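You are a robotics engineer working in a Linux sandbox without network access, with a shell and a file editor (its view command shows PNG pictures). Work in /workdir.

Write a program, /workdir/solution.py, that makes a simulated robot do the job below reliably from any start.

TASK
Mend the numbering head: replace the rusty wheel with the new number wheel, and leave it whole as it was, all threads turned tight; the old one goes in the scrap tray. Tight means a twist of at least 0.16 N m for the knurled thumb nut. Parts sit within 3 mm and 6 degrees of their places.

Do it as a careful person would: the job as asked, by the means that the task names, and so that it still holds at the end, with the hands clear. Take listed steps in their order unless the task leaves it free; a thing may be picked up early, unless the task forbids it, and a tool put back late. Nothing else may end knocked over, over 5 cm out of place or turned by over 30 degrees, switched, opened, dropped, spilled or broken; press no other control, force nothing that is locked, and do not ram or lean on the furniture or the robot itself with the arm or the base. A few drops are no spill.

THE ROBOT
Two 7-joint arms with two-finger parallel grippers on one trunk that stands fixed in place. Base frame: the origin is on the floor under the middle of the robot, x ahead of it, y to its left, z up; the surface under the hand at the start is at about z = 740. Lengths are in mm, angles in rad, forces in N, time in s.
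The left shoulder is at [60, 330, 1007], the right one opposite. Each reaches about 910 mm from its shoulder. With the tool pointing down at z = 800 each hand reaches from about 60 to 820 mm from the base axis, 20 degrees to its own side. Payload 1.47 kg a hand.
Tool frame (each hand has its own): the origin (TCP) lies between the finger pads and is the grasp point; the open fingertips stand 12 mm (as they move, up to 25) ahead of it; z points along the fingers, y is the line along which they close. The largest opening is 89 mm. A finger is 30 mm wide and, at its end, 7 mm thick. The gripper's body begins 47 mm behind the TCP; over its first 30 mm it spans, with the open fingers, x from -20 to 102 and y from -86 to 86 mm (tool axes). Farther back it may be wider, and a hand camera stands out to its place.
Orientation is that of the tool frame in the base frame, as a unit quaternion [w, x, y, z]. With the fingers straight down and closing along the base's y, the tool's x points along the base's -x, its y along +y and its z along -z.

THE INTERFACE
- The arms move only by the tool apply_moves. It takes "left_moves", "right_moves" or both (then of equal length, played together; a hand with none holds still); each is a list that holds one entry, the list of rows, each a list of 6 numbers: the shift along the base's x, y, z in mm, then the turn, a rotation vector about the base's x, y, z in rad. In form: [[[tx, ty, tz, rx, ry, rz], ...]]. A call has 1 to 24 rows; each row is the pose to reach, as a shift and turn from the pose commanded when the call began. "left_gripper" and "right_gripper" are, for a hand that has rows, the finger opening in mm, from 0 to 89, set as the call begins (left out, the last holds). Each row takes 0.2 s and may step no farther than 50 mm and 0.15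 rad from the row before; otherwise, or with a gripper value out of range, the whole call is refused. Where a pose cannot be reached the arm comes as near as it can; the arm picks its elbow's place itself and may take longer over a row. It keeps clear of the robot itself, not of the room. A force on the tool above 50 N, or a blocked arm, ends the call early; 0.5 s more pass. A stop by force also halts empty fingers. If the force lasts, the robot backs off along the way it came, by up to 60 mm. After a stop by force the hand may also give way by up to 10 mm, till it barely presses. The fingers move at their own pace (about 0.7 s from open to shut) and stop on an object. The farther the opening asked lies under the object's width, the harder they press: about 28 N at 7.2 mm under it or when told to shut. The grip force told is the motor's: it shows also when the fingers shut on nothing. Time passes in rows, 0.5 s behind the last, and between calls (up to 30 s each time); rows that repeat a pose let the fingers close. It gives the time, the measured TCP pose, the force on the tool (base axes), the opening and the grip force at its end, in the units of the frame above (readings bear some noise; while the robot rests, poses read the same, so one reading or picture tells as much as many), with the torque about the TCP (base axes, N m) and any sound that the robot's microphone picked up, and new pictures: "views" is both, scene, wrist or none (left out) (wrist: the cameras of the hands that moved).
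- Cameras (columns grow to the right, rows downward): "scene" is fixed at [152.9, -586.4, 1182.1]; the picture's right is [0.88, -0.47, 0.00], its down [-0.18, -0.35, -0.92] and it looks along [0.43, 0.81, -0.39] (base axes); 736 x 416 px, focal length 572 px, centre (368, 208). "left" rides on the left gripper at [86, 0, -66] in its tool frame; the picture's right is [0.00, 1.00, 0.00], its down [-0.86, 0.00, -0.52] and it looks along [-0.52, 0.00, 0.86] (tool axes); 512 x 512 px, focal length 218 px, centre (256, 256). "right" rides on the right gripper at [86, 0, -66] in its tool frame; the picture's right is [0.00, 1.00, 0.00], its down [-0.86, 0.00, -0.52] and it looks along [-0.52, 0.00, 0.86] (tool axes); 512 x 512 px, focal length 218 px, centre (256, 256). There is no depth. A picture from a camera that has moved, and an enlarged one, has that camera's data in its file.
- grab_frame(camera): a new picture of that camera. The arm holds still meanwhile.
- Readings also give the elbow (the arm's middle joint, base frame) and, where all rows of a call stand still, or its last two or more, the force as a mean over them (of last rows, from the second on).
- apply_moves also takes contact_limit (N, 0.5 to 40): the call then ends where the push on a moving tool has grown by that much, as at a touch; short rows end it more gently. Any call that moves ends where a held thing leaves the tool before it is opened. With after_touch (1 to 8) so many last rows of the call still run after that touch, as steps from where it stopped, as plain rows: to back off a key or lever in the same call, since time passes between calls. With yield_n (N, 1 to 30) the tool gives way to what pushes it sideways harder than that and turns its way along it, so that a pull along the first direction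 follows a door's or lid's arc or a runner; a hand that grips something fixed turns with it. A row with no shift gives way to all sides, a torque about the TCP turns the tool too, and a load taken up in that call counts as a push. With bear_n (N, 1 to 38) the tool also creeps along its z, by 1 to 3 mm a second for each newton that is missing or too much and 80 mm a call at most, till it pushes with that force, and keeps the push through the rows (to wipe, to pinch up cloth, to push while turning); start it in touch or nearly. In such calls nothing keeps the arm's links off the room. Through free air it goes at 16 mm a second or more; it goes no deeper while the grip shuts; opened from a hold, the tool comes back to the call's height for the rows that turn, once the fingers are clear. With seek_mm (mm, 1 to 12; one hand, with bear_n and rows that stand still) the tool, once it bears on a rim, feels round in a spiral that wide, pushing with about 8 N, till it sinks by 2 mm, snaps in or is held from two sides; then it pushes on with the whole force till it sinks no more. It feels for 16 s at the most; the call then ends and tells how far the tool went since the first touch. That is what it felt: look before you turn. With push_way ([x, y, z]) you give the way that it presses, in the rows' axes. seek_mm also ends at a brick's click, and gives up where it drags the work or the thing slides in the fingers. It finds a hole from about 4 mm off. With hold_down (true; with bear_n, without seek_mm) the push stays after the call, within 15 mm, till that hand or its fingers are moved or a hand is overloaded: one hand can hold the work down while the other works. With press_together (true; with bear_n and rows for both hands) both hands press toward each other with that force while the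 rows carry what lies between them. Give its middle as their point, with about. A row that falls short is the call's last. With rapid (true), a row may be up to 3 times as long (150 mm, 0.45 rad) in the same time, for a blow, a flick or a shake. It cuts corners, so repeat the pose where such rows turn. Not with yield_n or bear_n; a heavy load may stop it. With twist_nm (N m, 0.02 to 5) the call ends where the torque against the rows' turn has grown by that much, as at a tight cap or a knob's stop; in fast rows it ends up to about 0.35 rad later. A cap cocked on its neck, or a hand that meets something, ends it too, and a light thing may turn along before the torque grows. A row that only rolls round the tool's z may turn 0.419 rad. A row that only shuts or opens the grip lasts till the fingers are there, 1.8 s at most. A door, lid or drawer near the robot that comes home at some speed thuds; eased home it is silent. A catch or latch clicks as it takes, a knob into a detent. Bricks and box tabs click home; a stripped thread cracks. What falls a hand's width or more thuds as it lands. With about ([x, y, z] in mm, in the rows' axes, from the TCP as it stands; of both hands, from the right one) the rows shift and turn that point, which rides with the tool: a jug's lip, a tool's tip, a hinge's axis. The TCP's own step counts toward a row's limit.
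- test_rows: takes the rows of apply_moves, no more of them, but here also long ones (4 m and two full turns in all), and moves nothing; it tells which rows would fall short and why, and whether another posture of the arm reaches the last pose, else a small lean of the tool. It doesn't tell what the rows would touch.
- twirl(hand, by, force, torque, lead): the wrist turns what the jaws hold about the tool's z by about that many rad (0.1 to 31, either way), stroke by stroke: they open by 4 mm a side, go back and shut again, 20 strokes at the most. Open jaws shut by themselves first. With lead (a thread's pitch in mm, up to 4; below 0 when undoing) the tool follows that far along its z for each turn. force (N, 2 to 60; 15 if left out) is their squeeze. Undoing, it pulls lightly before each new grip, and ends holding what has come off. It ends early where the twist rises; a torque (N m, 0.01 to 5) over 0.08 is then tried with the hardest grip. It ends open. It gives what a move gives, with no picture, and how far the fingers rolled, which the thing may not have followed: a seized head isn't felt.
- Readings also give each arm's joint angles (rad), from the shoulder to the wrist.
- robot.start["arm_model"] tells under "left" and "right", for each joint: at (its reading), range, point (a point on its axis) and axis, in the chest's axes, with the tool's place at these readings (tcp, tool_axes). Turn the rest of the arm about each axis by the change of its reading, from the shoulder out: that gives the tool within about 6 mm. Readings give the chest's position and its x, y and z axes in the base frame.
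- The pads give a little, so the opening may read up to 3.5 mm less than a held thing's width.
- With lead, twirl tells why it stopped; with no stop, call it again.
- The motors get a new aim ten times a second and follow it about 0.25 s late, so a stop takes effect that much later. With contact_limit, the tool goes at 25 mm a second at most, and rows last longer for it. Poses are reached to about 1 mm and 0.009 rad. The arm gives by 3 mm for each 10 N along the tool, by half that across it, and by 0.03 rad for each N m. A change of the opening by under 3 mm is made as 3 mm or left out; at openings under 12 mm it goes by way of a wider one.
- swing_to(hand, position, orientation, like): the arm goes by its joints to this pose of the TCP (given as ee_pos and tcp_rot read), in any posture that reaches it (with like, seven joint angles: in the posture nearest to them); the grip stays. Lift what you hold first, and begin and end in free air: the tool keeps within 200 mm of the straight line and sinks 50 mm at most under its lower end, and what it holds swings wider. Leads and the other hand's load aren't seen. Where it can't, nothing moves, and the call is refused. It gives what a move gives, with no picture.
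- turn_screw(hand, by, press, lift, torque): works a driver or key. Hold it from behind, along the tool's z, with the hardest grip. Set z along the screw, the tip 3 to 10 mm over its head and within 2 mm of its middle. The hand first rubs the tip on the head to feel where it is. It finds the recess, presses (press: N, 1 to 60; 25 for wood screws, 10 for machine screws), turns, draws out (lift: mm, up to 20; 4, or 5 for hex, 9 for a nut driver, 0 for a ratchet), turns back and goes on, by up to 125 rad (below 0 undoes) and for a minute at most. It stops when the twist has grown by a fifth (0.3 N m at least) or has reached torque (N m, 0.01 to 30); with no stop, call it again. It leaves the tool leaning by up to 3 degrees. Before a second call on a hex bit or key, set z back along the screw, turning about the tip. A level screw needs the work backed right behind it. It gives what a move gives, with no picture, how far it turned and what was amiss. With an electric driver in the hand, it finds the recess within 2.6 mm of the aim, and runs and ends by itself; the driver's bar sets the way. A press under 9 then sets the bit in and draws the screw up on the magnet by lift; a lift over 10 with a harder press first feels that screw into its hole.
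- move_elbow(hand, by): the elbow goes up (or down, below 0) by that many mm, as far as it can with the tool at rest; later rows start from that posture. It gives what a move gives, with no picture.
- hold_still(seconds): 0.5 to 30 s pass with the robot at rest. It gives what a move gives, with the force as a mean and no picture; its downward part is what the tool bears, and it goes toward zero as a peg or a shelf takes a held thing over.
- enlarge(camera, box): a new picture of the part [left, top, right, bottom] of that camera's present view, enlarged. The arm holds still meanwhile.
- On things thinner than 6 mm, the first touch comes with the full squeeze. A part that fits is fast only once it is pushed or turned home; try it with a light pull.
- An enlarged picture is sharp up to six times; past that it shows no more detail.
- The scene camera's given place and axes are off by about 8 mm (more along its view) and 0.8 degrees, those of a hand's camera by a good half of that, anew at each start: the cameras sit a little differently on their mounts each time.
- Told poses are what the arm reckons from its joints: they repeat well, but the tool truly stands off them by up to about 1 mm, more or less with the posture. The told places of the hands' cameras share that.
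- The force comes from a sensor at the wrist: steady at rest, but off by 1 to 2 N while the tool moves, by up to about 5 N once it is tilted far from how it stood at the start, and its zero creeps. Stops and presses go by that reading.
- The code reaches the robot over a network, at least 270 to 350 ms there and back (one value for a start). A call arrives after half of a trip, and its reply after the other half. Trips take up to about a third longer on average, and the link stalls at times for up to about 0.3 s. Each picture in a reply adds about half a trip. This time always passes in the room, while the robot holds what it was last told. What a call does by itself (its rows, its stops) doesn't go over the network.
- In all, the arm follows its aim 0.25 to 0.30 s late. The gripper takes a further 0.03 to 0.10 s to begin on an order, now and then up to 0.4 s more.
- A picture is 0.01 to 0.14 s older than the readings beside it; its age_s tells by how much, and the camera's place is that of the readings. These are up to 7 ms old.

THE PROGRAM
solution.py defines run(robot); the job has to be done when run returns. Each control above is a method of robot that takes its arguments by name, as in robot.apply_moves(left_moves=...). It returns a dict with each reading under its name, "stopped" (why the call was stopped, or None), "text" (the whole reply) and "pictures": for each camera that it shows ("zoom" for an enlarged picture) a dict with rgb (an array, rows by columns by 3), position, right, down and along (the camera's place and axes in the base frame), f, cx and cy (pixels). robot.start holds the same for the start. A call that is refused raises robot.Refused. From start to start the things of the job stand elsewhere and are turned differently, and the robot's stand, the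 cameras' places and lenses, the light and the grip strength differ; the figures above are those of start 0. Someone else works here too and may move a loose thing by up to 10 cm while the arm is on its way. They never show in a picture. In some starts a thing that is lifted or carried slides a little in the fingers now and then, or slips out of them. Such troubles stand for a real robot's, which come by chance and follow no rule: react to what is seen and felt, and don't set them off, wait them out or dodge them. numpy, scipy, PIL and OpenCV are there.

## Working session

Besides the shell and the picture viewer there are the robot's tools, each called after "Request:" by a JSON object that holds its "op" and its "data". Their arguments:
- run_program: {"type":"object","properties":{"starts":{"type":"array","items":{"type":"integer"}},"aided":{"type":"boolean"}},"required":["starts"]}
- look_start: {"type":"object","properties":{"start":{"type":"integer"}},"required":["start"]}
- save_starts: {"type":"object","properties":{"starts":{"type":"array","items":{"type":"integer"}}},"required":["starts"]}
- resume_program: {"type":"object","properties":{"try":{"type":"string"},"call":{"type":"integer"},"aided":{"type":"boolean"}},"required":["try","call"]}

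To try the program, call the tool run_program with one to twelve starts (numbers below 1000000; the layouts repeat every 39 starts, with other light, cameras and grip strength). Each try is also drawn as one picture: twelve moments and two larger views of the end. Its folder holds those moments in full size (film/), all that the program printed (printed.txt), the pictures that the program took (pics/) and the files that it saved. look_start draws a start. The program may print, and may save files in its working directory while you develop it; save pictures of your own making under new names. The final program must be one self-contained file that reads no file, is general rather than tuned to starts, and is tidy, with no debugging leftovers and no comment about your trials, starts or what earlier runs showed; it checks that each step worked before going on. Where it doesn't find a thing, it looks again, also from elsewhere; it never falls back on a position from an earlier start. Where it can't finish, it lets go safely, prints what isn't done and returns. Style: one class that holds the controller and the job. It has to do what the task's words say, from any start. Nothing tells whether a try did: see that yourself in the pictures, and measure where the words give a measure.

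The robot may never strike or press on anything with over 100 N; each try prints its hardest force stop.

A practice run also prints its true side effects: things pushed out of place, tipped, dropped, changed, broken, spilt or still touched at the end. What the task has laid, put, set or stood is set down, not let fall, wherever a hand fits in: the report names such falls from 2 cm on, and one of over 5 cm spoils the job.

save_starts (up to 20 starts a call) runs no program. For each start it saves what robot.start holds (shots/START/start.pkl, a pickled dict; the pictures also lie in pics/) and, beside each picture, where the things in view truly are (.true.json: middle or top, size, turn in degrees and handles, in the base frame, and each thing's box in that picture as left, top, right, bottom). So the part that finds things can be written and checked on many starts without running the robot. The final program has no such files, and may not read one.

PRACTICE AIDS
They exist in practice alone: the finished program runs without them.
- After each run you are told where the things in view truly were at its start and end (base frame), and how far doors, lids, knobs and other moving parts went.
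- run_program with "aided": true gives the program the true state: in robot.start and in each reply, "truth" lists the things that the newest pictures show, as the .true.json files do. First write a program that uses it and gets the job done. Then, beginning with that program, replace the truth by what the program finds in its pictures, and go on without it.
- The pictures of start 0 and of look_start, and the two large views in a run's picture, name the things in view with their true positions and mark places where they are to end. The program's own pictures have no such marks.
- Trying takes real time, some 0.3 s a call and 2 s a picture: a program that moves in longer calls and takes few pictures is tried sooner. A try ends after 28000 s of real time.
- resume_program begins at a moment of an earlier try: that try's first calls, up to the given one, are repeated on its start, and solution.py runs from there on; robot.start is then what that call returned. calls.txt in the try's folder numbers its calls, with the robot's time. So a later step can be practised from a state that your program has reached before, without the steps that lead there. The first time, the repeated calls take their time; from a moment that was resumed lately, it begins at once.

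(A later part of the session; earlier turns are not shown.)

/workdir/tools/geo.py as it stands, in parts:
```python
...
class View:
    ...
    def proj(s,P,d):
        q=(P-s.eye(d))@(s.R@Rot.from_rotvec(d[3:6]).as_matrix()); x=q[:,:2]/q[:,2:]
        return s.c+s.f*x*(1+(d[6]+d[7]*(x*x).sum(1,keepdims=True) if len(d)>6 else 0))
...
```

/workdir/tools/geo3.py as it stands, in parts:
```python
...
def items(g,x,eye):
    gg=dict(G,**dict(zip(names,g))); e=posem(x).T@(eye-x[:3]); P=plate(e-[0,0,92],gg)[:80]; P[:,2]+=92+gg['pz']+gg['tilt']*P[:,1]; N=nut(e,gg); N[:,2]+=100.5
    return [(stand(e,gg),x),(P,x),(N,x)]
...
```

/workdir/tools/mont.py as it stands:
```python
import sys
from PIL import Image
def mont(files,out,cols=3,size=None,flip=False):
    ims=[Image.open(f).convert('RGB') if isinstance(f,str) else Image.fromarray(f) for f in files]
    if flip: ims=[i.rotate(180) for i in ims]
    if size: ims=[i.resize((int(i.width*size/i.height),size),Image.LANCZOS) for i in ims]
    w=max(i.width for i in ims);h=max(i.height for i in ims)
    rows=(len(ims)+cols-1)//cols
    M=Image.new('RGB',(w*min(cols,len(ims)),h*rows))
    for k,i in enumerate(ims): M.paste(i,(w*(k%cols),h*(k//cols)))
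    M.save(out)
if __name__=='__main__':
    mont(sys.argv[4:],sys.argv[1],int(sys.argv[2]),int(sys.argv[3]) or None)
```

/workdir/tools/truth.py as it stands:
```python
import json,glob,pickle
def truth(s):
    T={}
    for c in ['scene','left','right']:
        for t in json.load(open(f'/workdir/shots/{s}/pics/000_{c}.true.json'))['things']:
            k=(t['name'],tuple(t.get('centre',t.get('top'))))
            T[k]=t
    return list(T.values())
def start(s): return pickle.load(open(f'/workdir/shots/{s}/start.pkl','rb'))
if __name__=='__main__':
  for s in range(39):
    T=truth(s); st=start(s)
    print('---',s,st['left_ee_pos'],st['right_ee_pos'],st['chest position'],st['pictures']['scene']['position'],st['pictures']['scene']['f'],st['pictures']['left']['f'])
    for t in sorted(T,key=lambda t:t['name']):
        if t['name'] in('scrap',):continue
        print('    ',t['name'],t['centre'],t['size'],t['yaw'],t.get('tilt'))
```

View /workdir/view/b.png

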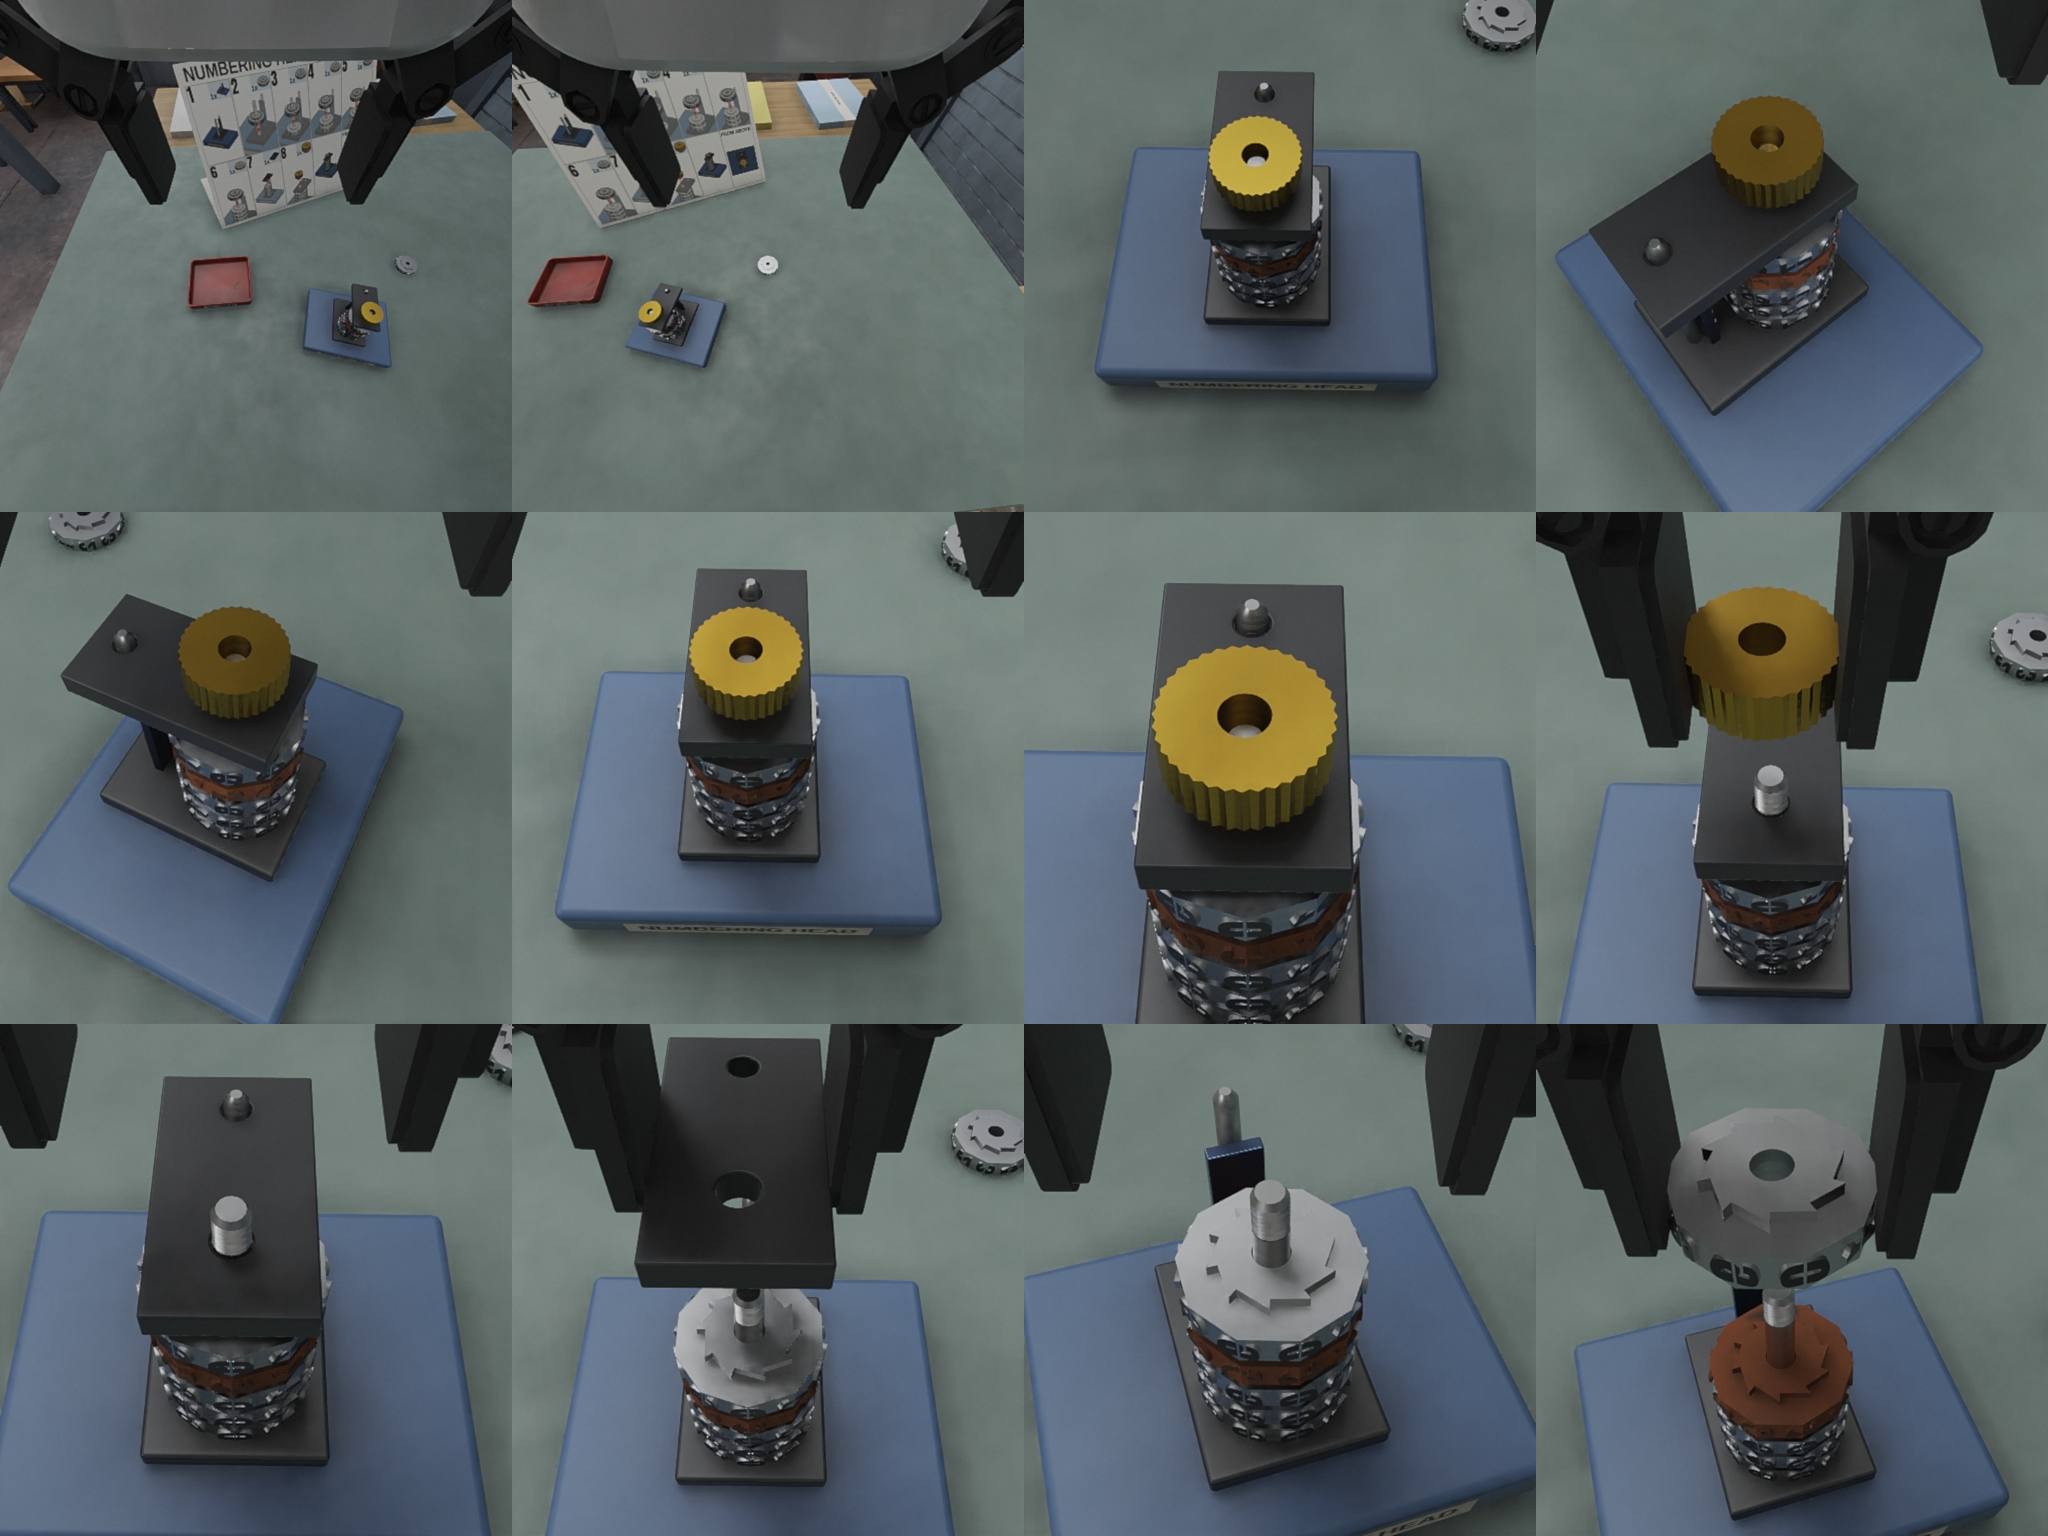

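View /workdir/view/c.png

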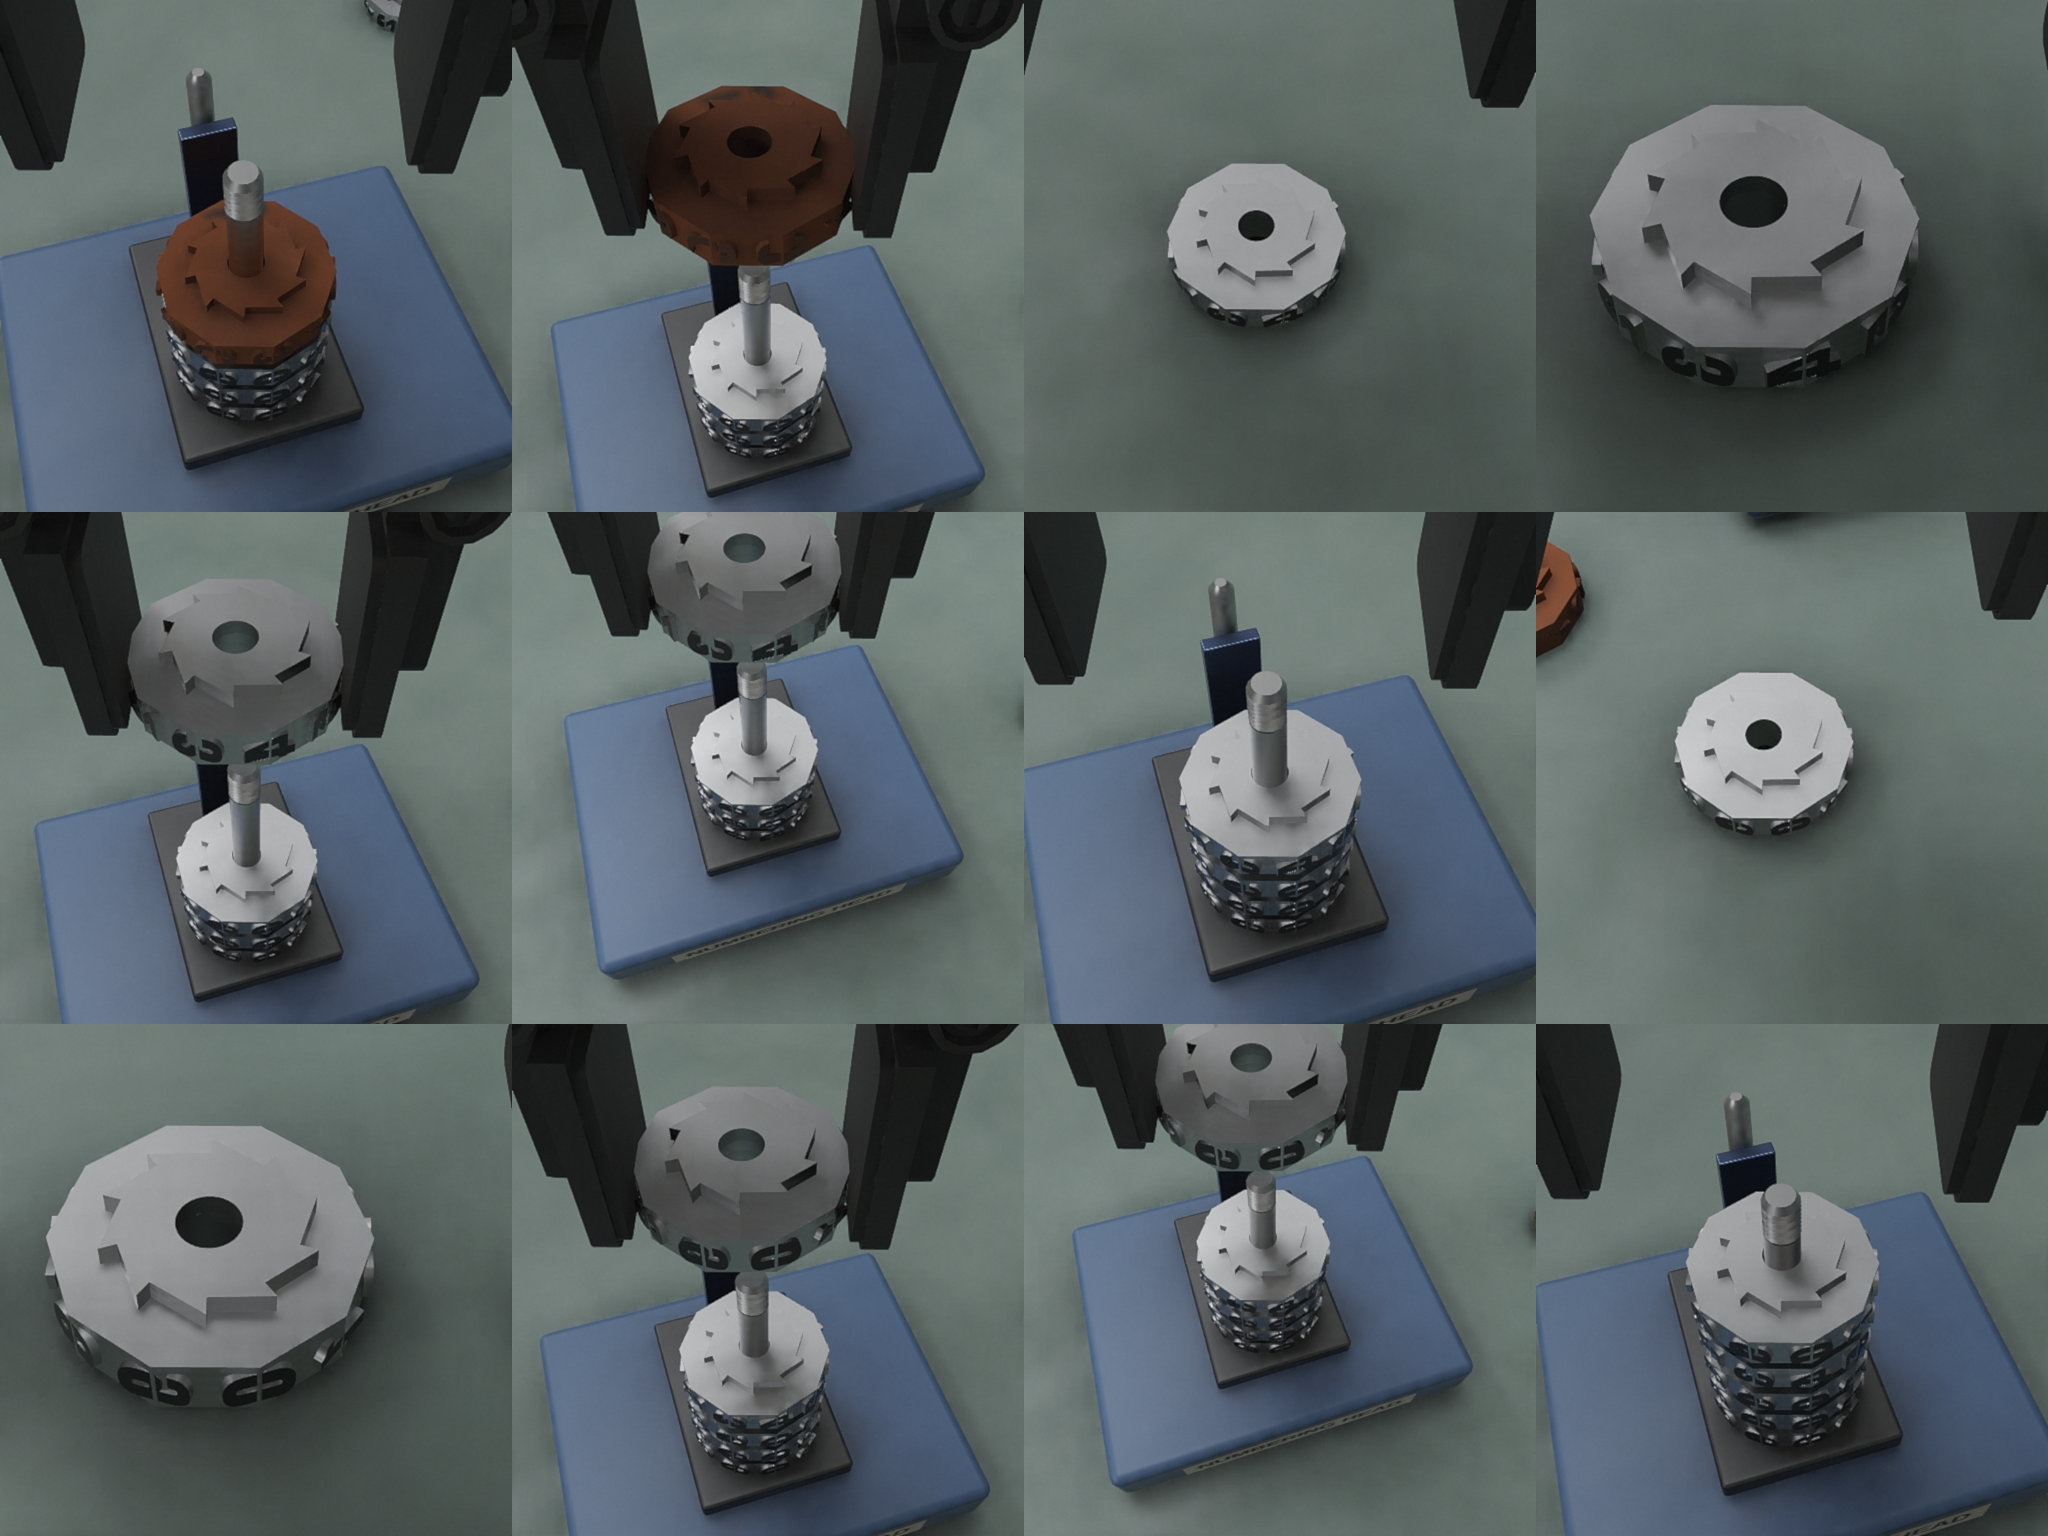

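View /workdir/view/d.png

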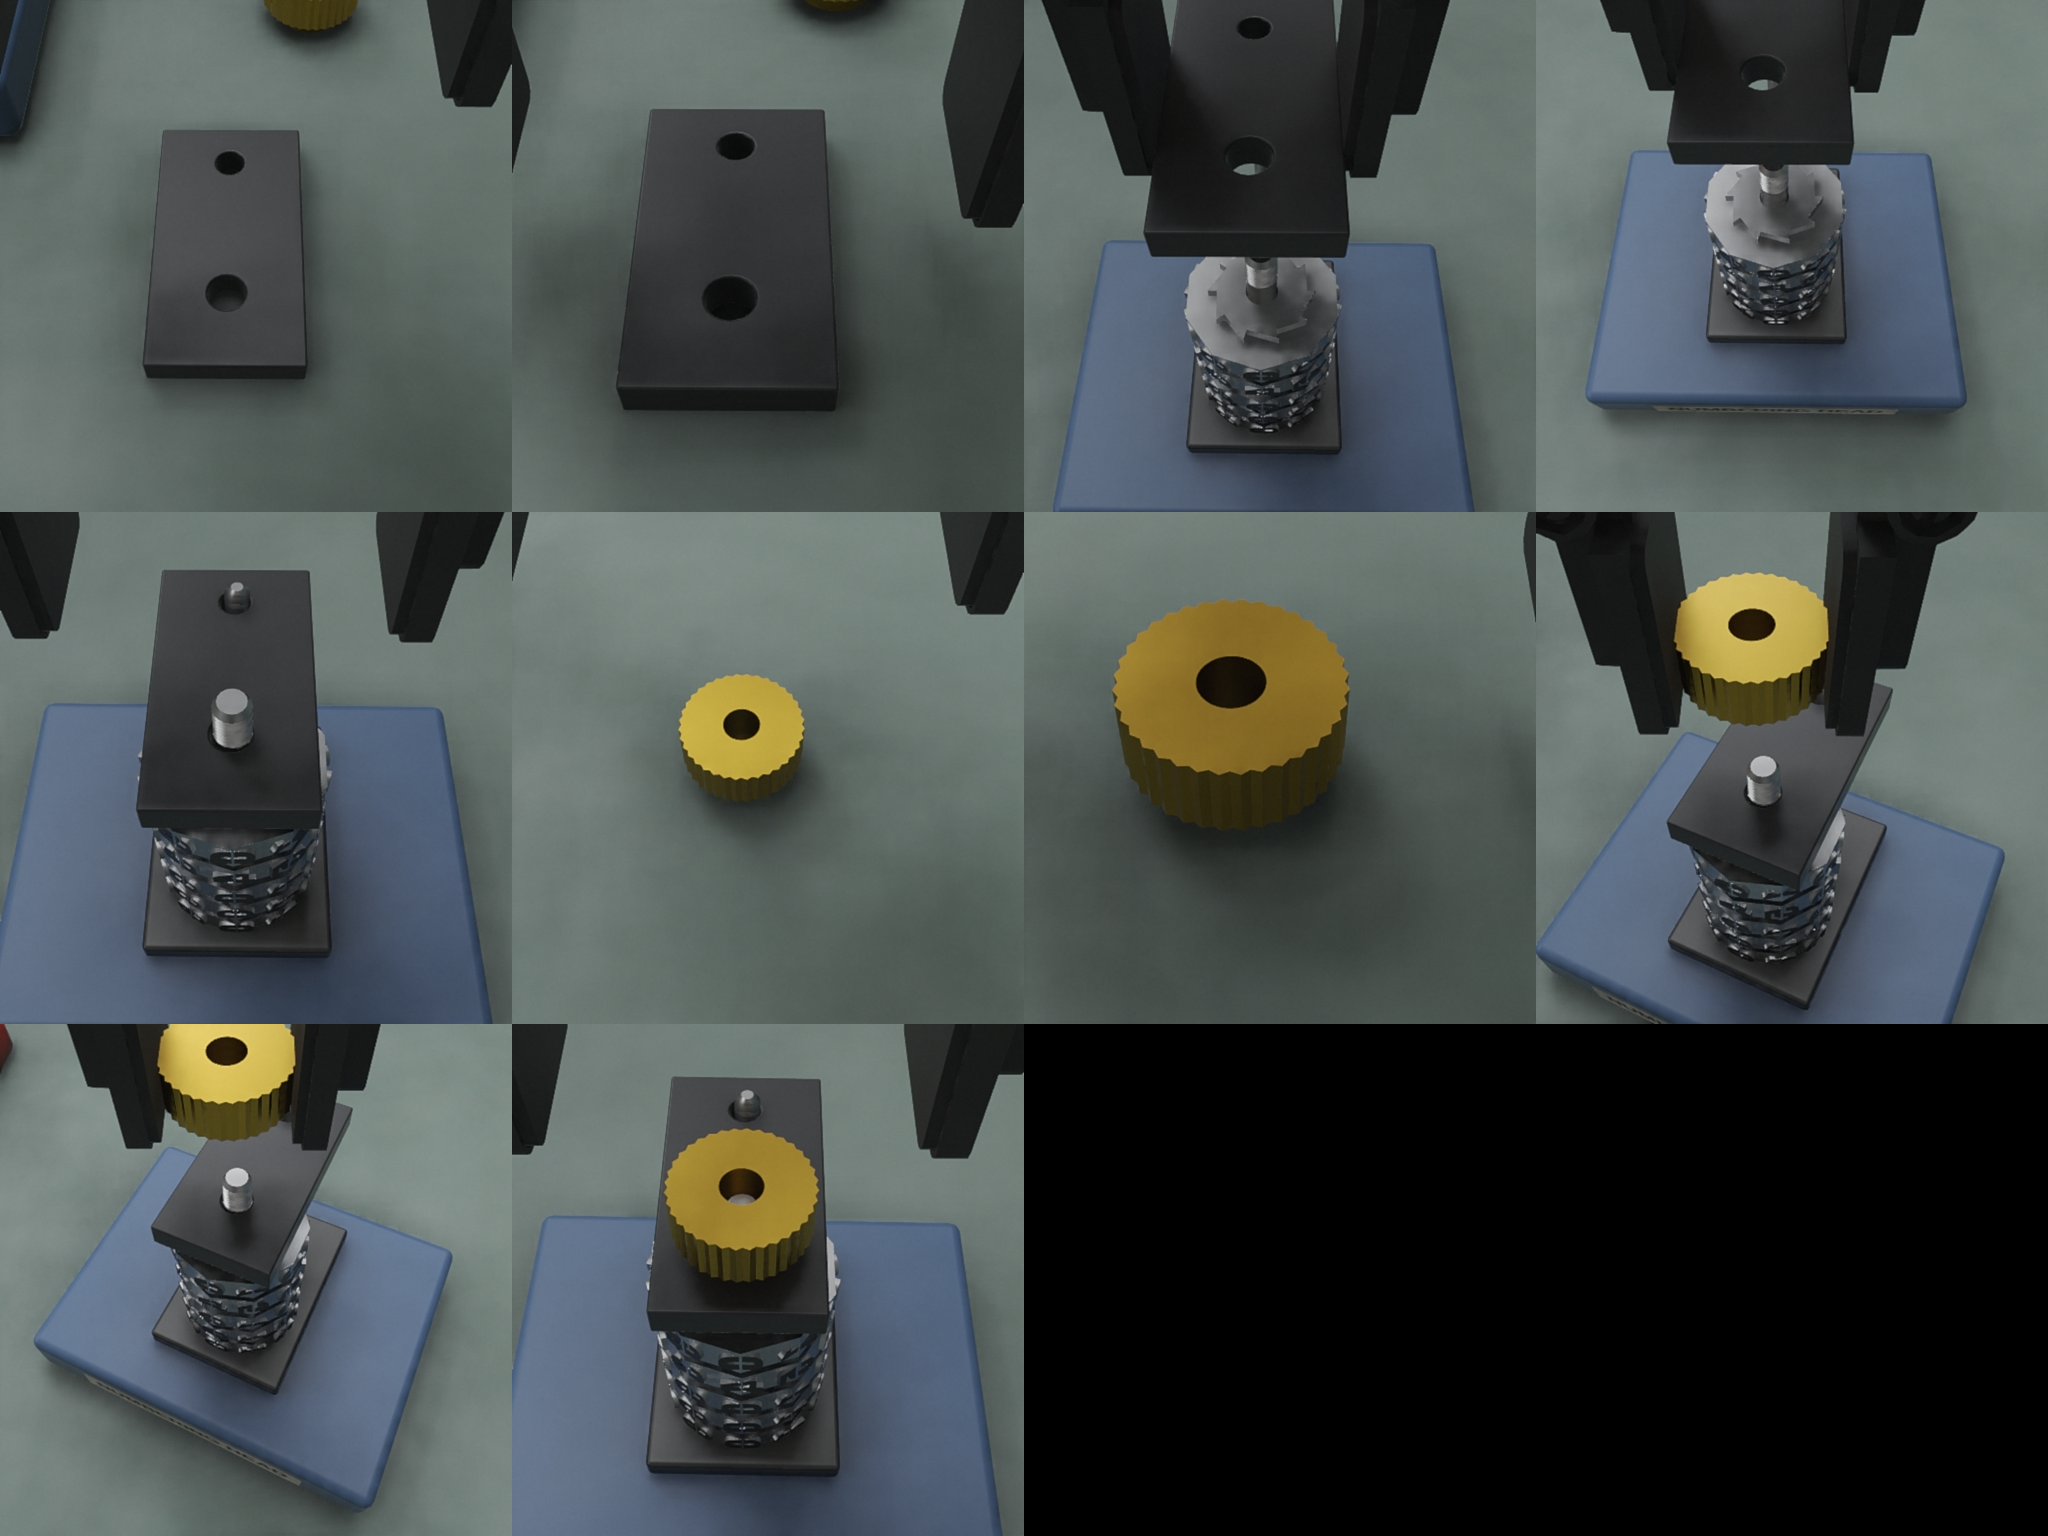

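```bash
cd /workdir && python3 -c "
import sys,math,numpy as np
sys.path.insert(0,'tools')
from truth import *
st=start(0)
print([ (j['range']) for j in st['arm_model']['left']['joints']] if 'joints' in st['arm_model']['left'] else st['arm_model']['left'])
print(set(t['name'] for t in truth(0)))
for s in range(39):
    T=truth(s); g=lambda n:[t for t in T if n in t['name']][0]
    o=f'{s:2d} '
    n=g('nut'); p=n['centre']
    o+=f'head {p[0]:.0f},{p[1]:.0f} '
    for y,sg in((330,1),(-330,-1)):
        az=math.degrees(math.atan2(p[1]-y,p[0]-60)); o+=f'| {math.hypot(p[0]-60,p[1]-y):.0f} rel {(sg*(n[\"yaw\"]+90-az)+180)%360-180:.0f} '
        for k in('new','tray'):
            q=g(k)['centre']; o+=f'{k} {math.hypot(q[0]-60,q[1]-y):.0f} '
    print(o,'| new',[round(v) for v in g('new')['centre'][:2]],'tray',[round(v) for v in g('tray')['centre'][:2]])
"; cat tools/sh.sh; grep -h -A1 "nut in" runs/008_start6/log.txt | cut -c1-400; grep -h SYNC runs/008_start6/log.txt | cut -c1-600
```

```text
{'at': [1.1671, -0.68085, -0.72292, 2.09021, -0.42987, 1.59453, -2.5871], 'range': [[-3.05433, 3.05433], [-2.02458, 2.05949], [-3.05433, 3.05433], [-0.05236, 3.15905], [-3.05433, 3.05433], [-1.65806, 3.10669], [-3.05433, 3.05433]], 'point': [[60.0, 330.0, 0.0], [60.0, 330.0, 0.0], [-12.4, 499.6, 227.7], [31.5, 485.1, 252.5], [338.1, 332.9, 331.1], [338.1, 332.9, 331.1], [402.7, 292.9, 234.2]], 'axis': [[0.0, 0.0, -1.0], [0.9196, 0.3927, 0.0], [0.2472, -0.5789, -0.777], [0.4878, 0.7673, -0.4164], [-0.8495, 0.527, -0.0241], [0.5272, 0.8498, 0.0003], [-0.0004, -0.0001, 1.0]], 'slides': [False, False, False, False, False, False, False], 'tcp': [402.7, 292.9, 84.4], 'tool_axes': [[-1.0, 0.0008, -0.0004], [0.0008, 1.0, 0.0001], [0.0004, 0.0001, -1.0]]}
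{'scrap tray', 'number wheel', 'end plate', 'knurled thumb nut', 'new number wheel', 'numbering head stand', 'scrap', 'rusty wheel'}
 0 head 478,81 | 487 rel 78 new 738 tray 565 | 586 rel -2 new 600 tray 797  | new [629, -140] tray [618, 239]
 1 head 587,-25 | 635 rel 49 new 781 tray 688 | 609 rel 15 new 488 tray 863  | new [546, -281] tray [737, 205]
 2 head 644,-158 | 761 rel -2 new 883 tray 636 | 609 rel 58 new 582 tray 678  | new [642, -334] tray [627, 41]
 3 head 567,-135 | 688 rel 9 new 909 tray 620 | 543 rel 55 new 561 tray 717  | new [618, -388] tray [635, 99]
 4 head 640,5 | 665 rel -3 new 765 tray 581 | 670 rel 62 new 632 tray 784  | new [663, -140] tray [628, 210]
 5 head 633,-214 | 790 rel 44 new 570 tray 615 | 585 rel 11 new 662 tray 832  | new [575, 86] tray [668, 238]
 6 head 515,-72 | 607 rel 29 new 813 tray 575 | 523 rel 42 new 597 tray 732  | new [649, -231] tray [608, 156]
 7 head 677,57 | 675 rel 45 new 812 tray 610 | 728 rel 11 new 661 tray 827  | new [701, -168] tray [663, 236]
 8 head 674,-50 | 722 rel 14 new 745 tray 598 | 675 rel 43 new 502 tray 707  | new [552, -229] tray [615, 108]
 9 head 556,-19 | 606 rel 57 new 799 tray 630 | 585 rel 10 new 533 tray 775  | new [589, -269] tray [665, 154]
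10 head 597,-85 | 679 rel 58 new 810 tray 585 | 590 rel 5 new 616 tray 764  | new [664, -209] tray [626, 183]
sed -E 's/stopped in row ([0-9]+) \((left|right) hand\): the force on the tool changed by as much as was asked[^"]*/CONTACT r\1/; s/numbering head stand/stand/; s/knurled thumb //; s/\.0([],])/\1/g; s/ +/ /g'
[558] 287.0 nut in: p [515.8, -71.7, 879.9] rv [ 0.6  0.1 12.3] F [0.0, -0.3, -0.4] M [0.01, 0.03, 0.0] open 28.1 grip 27.9 ["stopped in row 1 (right hand): the force on the tool changed by as much as was asked; the commanded pose now lies on the row's line, as far along as the tool got"]
   truth [('numbering head stand', [523.0, -74.0, 796.0], -102.0, 0), ('knurled thumb nut', [516.0, -71.0, 860.0], 118.0, 0)]
[428] 204.4 SYNC: p [515.4, -72.9, 832.9] rv [  0.3   0.3 -30.2] F [-0.4, 0.0, 0.0] M [0.0, -0.01, 0.01] open 40.3 grip 27.8 ['the right tool went since the first touch: [0.0, -0.9, -32.7]', 'stopped in row 4 (right hand): it sank and bears again, or is held from two sides; the commanded pose is now the measured one']
[488] 237.7 SYNC: p [513.6, -72.1, 845.6] rv [  0.3  -0.2 -29.9] F [0.0, 0.1, 0.1] M [-0.01, 0.03, 0.0] open 40.3 grip 28.5 ['the right tool went since the first touch: [-2.1, -1.1, -31.7]', 'stopped in row 4 (right hand): it sank and bears again, or is held from two sides; the commanded pose is now the measured one']
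[587] 292.5 SYNC: p [515.5, -72.8, 875.6] rv [ 0.5  0.2 74.2] F [-1.6, -2.6, 2.5] M [-0.02, 0.04, 0.04] open 28.1 grip 28.4 []Traceback (most recent call last):
  File "<string>", line 16, in <module>
    q=g(k)['centre']; o+=f'{k} {math.hypot(q[0]-60,q[1]-y):.0f} '
      ~^^^
  File "<string>", line 9, in <lambda>
    T=truth(s); g=lambda n:[t for t in T if n in t['name']][0]
                           ~~~~~~~~~~~~~~~~~~~~~~~~~~~~~~~~^^^
IndexError: list index out of range
```

```bash
cd /workdir && python3 -c "
import sys,math,numpy as np
sys.path.insert(0,'tools')
from truth import *
for s in range(11,39):
    T=truth(s); g=lambda n:([t for t in T if n in t['name']]+[dict(centre=[0,0])])[0]
    o=f'{s:2d} '
    n=g('nut'); p=n['centre']
    o+=f'{p[0]:.0f},{p[1]:.0f} '
    for y,sg in((330,1),(-330,-1)):
        az=math.degrees(math.atan2(p[1]-y,p[0]-60)); o+=f'| {math.hypot(p[0]-60,p[1]-y):.0f} r{(sg*(n[\"yaw\"]+90-az)+180)%360-180:.0f} '
        for k in('new','tray'):
            q=g(k)['centre']; o+=f'{k[0]}{math.hypot(q[0]-60,q[1]-y):.0f} '
    print(o,'|',[round(v) for v in g('new')['centre'][:2]],[round(v) for v in g('tray')['centre'][:2]])
P=np.array([start(s)['left_ee_pos']+start(s)['right_ee_pos']+start(s)['left_tcp_rot']+start(s)['right_tcp_rot'] for s in range(39)]); print(P.min(0),P.max(0))
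print(start(0).keys(), start(0)['pictures']['left'].keys())
"
```

```text
11 612,419 | 559 r82 n556 t335 | 930 r-37 n650 t335  | [560, 86] [0, 0]
12 546,-54 | 619 r-35 n864 t672 | 559 r103 n573 t798  | [633, -316] [705, 140]
13 563,-3 | 603 r27 n803 t695 | 600 r40 n571 t866  | [624, -242] [743, 203]
14 638,-55 | 694 r17 n869 t537 | 640 r42 n594 t707  | [653, -305] [569, 160]
15 657,-94 | 732 r40 n785 t648 | 642 r17 n492 t836  | [550, -283] [697, 211]
16 695,188 | 651 r55 n783 t595 | 819 r-3 n757 t920  | [755, -30] [653, 373]
17 678,-17 | 709 r8 n675 t594 | 693 r48 n510 t788  | [536, -148] [640, 203]
18 449,29 | 492 r75 n701 t602 | 529 r6 n481 t737  | [522, -197] [630, 137]
19 604,-29 | 652 r57 n805 t549 | 622 r5 n581 t738  | [633, -236] [589, 184]
20 676,271 | 619 r46 n731 t565 | 861 r3 n832 t1004  | [760, 119] [591, 522]
21 470,36 | 505 r31 n757 t544 | 550 r47 n588 t848  | [626, -172] [604, 321]
22 653,-67 | 714 r6 n661 t335 | 649 r52 n505 t335  | [527, -138] [0, 0]
23 645,-8 | 676 r11 n801 t676 | 668 r48 n535 t829  | [592, -269] [718, 175]
24 517,45 | 539 r-22 n797 t579 | 591 r93 n546 t824  | [601, -255] [635, 260]
25 449,-187 | 647 r10 n720 t557 | 414 r63 n678 t649  | [675, -44] [560, 84]
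26 503,-91 | 611 r93 n810 t556 | 503 r-21 n492 t747  | [552, -313] [598, 188]
27 635,-228 | 801 r14 n865 t647 | 584 r40 n478 t654  | [534, -394] [621, 7]
28 698,-48 | 742 r4 n822 t678 | 698 r51 n596 t792  | [650, -243] [707, 127]
29 440,-17 | 515 r52 n823 t554 | 492 r29 n641 t794  | [688, -202] [607, 245]
30 600,261 | 544 r43 n631 t561 | 801 r12 n667 t1031  | [618, 36] [569, 567]
31 486,129 | 471 r40 n523 t543 | 626 r32 n467 t829  | [428, -42] [602, 297]
32 675,165 | 637 r54 n809 t529 | 789 r-0 n732 t903  | [752, -90] [584, 405]
33 656,360 | 597 r42 n601 t592 | 912 r4 n758 t1033  | [637, 161] [612, 543]
34 600,5 | 630 r0 n756 t620 | 635 r63 n556 t777  | [600, -199] [658, 166]
35 635,-75 | 703 r50 n718 t607 | 629 r9 n451 t779  | [501, -236] [648, 181]
36 517,-128 | 647 r85 n803 t576 | 500 r-16 n544 t727  | [600, -264] [607, 149]
37 682,-302 | 887 r-47 n1044 t784 | 623 r95 n672 t731  | [714, -484] [740, -61]
38 611,-271 | 815 r-6 n998 t723 | 554 r59 n617 t635  | [662, -466] [648, -91]
[ 3.6210e+02 -2.6300e+01  9.9900e+02  3.6310e+02 -4.3790e+02  1.0021e+03
 -1.0000e-03 -1.0000e-03  1.0000e+00 -1.0000e-03 -2.0000e-03 -3.0000e-03
  1.0000e+00 -3.0000e-03] [5.3940e+02 4.5840e+02 1.1067e+03 4.9360e+02 4.9300e+01 1.1068e+03
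 1.0000e-03 1.0000e-03 1.0000e+00 1.0000e-03 1.0000e-03 2.0000e-03
 1.0000e+00 2.0000e-03]
dict_keys(['stopped', 'text', 'clock', 'left_ee_pos', 'left_tcp_rot', 'left_contact_force', 'left_moment', 'left_opening', 'left_finger_force', 'left_joint angles', 'left_elbow', 'right_ee_pos', 'right_tcp_rot', 'right_contact_force', 'right_moment', 'right_opening', 'right_finger_force', 'right_joint angles', 'right_elbow', 'chest position', 'chest axes', 'pictures', 'arm_model']) dict_keys(['position', 'right', 'down', 'along', 'f', 'cx', 'cy', 'age_s', 'rgb'])
```

```bash
mkdir -p /workdir/src && cd /workdir && cat > tools/chroma.py <<'EOF'
import sys,math,numpy as np,cv2
sys.path.insert(0,'tools')
from truth import *
from mont import mont
ims=[];tab=[]
for s in map(int,sys.argv[1:]):
    st=start(s)
    for h in('left','right'):
        p=st['pictures'][h]; im=np.log(cv2.GaussianBlur(p['rgb'].astype(np.float32),(0,0),.8)+6)
        f=np.dstack([im[...,0]-im[...,1],im[...,2]-im[...,1],im[...,1]])
        t=np.median(f[150:280,100:412].reshape(-1,3),0); f-=t; tab.append(t)
        if h=='right':
            ims+= [p['rgb'][120:400]]+[np.dstack([np.clip(128+f[120:400,:,k]*400,0,255).astype(np.uint8)]*3) for k in (0,1)]
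print(np.round(tab,2).T)
mont(ims,'view/a.png',3,flip=True)
EOF
python3 tools/chroma.py 1 9 14 21 26
```

```text
[[-0.1  -0.1  -0.09 -0.1  -0.1  -0.11 -0.08 -0.09 -0.08 -0.11]
 [-0.02 -0.02 -0.05 -0.04 -0.06 -0.02 -0.02 -0.02 -0.05 -0.04]
 [ 4.97  4.97  4.93  4.93  4.81  4.92  4.86  4.93  5.08  4.99]]
```

View /workdir/view/a.png

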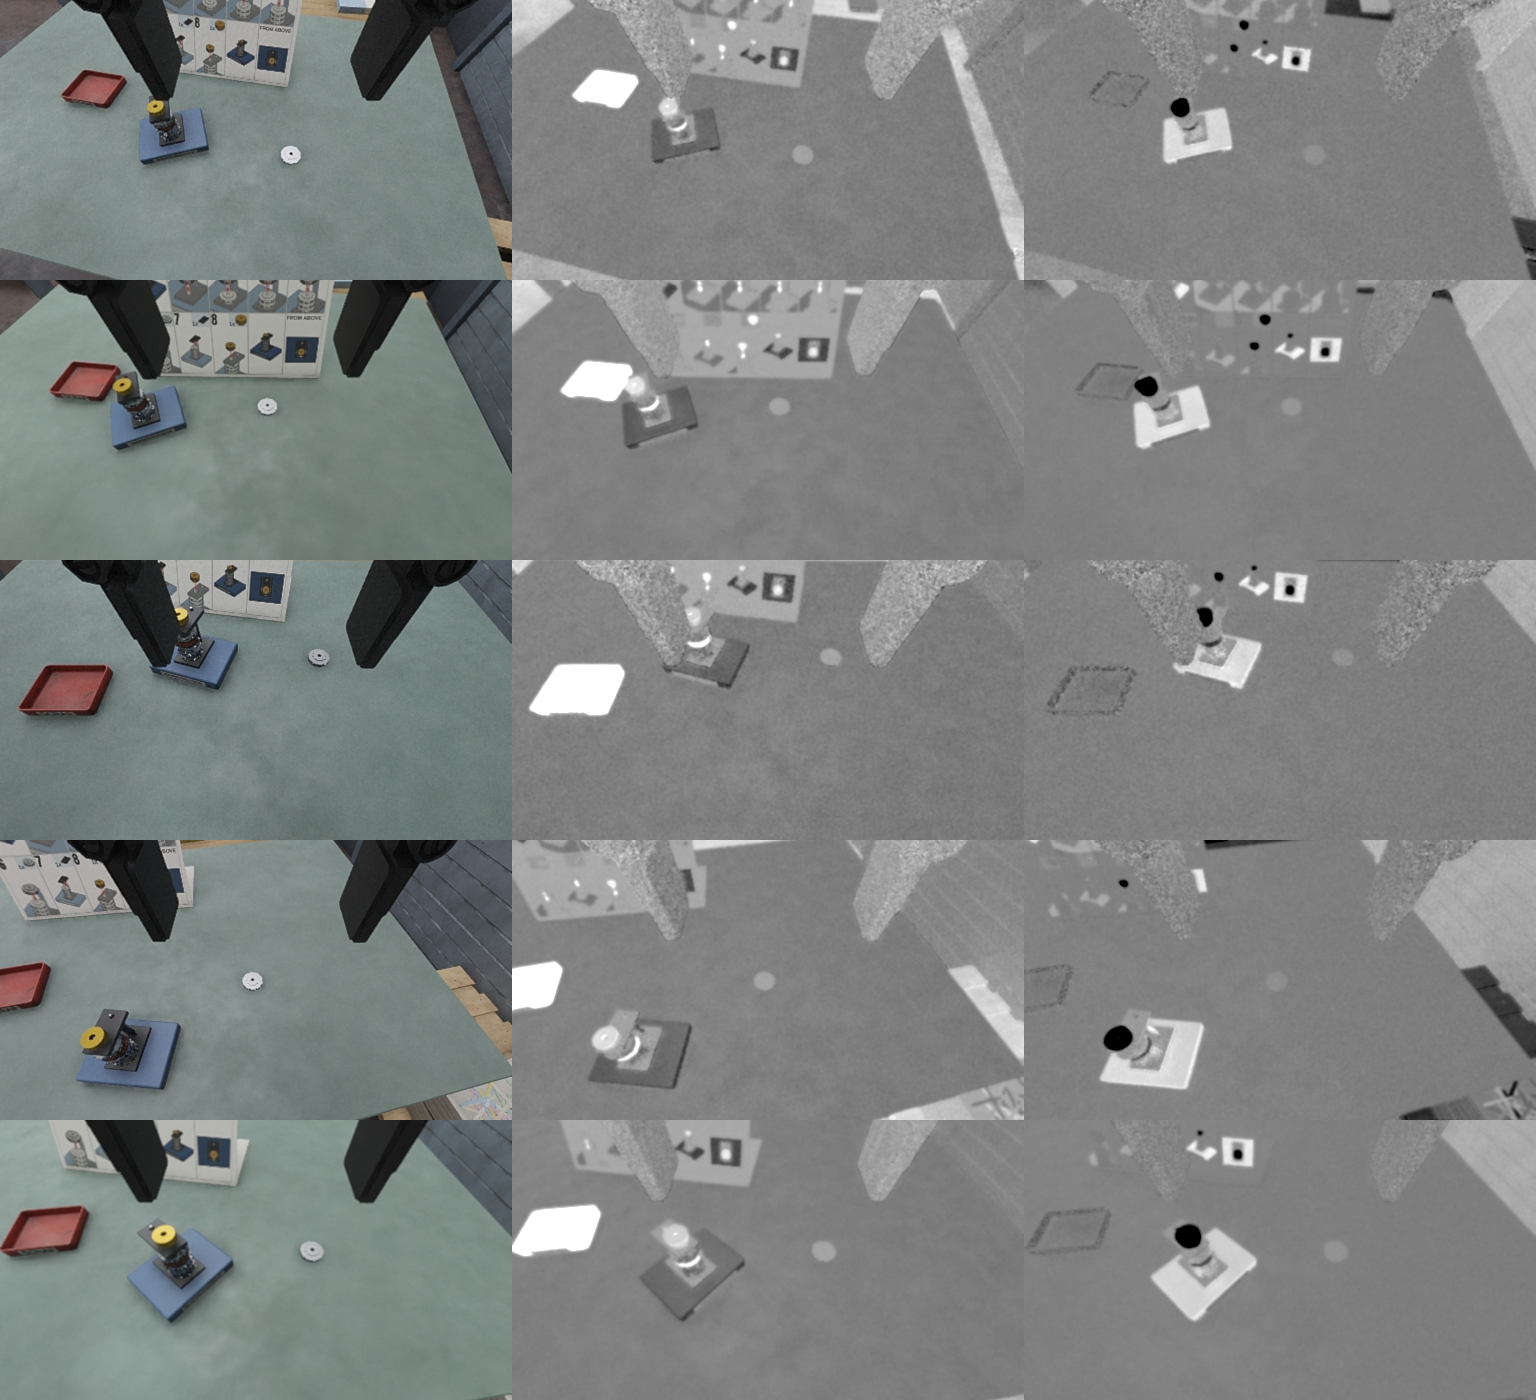

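```bash
cd /workdir && cat > tools/chroma2.py <<'EOF'
import sys,math,numpy as np,cv2,pickle
sys.path.insert(0,'tools')
from geo import View
np.set_printoptions(suppress=True,linewidth=220)
X,d=pickle.load(open('data/cal.pkl','rb')); C={}
for k,s in enumerate([0,3,6,11,28]):
    D=pickle.load(open(f'data/008_start{s}.pkl','rb')); T=[]
    for i,e in enumerate(D):
        if i<3: continue
        im=np.log(cv2.GaussianBlur(e['pic']['rgb'].astype(np.float32),(0,0),1.)+6)
        f=np.dstack([im[...,0]-im[...,1],im[...,2]-im[...,1],im[...,1]]); F=f.reshape(-1,3)
        m=(F[:,0]<-.045)&(F[:,1]<.06)&(F[:,2]>4.2); t=np.median(F[m],0); T.append(t)
        v=View(e['pic'])
        for o in e['truth']:
            if 'centre' in o and o['centre'][2]<760 or o['name'].endswith('stand'):
                p=np.array(o['centre'])+[8,0,4]
                if o['name'].endswith('stand'): a=math.radians(o['yaw']); p=p+[50*math.cos(a)-8,50*math.sin(a),0]; p[2]=765
                u=v.proj(p[None],d[k])[0].astype(int)
                if u.min()>20 and u[0]<490 and u[1]<330 : C.setdefault(o['name'],[]).append(f[u[1]-3:u[1]+4,u[0]-3:u[0]+4].mean((0,1))-t)
    print(s,np.min(T,0).round(3),np.max(T,0).round(3))
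for n,c in C.items(): print(n,len(c),np.percentile(c,[0,10,50,90,100],axis=0).T.round(2).tolist().__str__()[:0],*[np.percentile(np.array(c)[:,j],[0,10,50,90,100]).round(2) for j in range(3)])
EOF
python3 tools/chroma2.py; python3 -c "
import json
for t in json.load(open('/workdir/shots/0/pics/000_scene.true.json'))['things']: print(t)"
```

```text
0 [-0.102 -0.03   4.737] [-0.086 -0.018  5.069]
3 [-0.065 -0.075  4.616] [-0.049 -0.063  5.028]
6 [-0.12  -0.046  4.475] [-0.099 -0.034  4.941]
11 [-0.135 -0.041  4.435] [-0.119 -0.031  4.905]
28 [-0.082 -0.051  4.595] [-0.065 -0.041  4.996]
numbering head stand 119  [-0.1  -0.08 -0.05 -0.03  0.26] [-0.9   0.19  0.24  0.27  0.29] [-0.86 -0.38 -0.2  -0.07 -0.03]
new number wheel 8  [0.08 0.08 0.1  0.1  0.1 ] [0.05 0.05 0.05 0.06 0.06] [0.34 0.38 0.45 0.56 0.57]
number wheel 8  [0.09 0.09 0.1  0.11 0.11] [0.04 0.04 0.05 0.06 0.06] [0.04 0.15 0.34 0.48 0.48]
end plate 10  [0.08 0.09 0.09 0.1  0.1 ] [0.05 0.06 0.06 0.07 0.07] [-0.66 -0.6  -0.46 -0.31 -0.28]
knurled thumb nut 7  [0.21 0.21 0.25 0.33 0.35] [-0.93 -0.91 -0.85 -0.73 -0.71] [-0.03  0.06  0.15  0.4   0.46]
{'name': 'numbering head stand', 'centre': [483.0, 87.0, 796.0], 'size': [140.0, 110.0, 112.0], 'yaw': -43.0, 'tilt': 0, 'foot_top_z': [740.0, 852.0], 'box': [294, 250, 404, 308]}
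{'name': 'number wheel', 'centre': [478.0, 81.0, 778.0], 'size': [42.0, 40.0, 12.0], 'yaw': -43.0, 'tilt': 0, 'foot_top_z': [772.0, 784.0], 'box': [334, 262, 363, 275]}
{'name': 'number wheel', 'centre': [478.0, 81.0, 790.0], 'size': [42.0, 40.0, 12.0], 'yaw': -43.0, 'tilt': 0, 'foot_top_z': [784.0, 796.0], 'box': [334, 255, 363, 268]}
{'name': 'number wheel', 'centre': [478.0, 81.0, 802.0], 'size': [42.0, 40.0, 12.0], 'yaw': -43.0, 'tilt': 0, 'foot_top_z': [796.0, 808.0], 'box': [334, 247, 363, 260]}
{'name': 'new number wheel', 'centre': [629.0, -140.0, 746.0], 'size': [42.0, 40.0, 12.0], 'yaw': 157.0, 'tilt': 0, 'foot_top_z': [740.0, 752.0], 'box': [513, 321, 548, 346]}
{'name': 'number wheel', 'centre': [478.0, 81.0, 826.0], 'size': [42.0, 40.0, 12.0], 'yaw': -43.0, 'tilt': 0, 'foot_top_z': [820.0, 832.0], 'box': [334, 231, 363, 245]}
{'name': 'end plate', 'centre': [488.0, 92.0, 836.0], 'size': [36.0, 66.0, 8.0], 'yaw': -43.0, 'tilt': 1, 'foot_top_z': [831.0, 841.0], 'box': [332, 213, 369, 237]}
{'name': 'knurled thumb nut', 'centre': [478.0, 81.0, 849.0], 'size': [29.0, 29.0, 17.0], 'yaw': -43.0, 'tilt': 0, 'foot_top_z': [841.0, 858.0], 'box': [338, 210, 358, 228]}
{'name': 'rusty wheel', 'centre': [478.0, 81.0, 814.0], 'size': [42.0, 40.0, 12.0], 'yaw': -43.0, 'tilt': 0, 'foot_top_z': [808.0, 820.0], 'box': [334, 240, 363, 253]}
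{'name': 'scrap', 'top': [618.0, 239.0, 744.0], 'size': [114.0, 94.0], 'yaw': -81.0}
{'name': 'scrap tray', 'centre': [618.0, 239.0, 751.0], 'size': [120.0, 100.0, 22.0], 'yaw': -81.0, 'tilt': 0, 'foot_top_z': [740.0, 762.0], 'box': [351, 202, 421, 246]}
```

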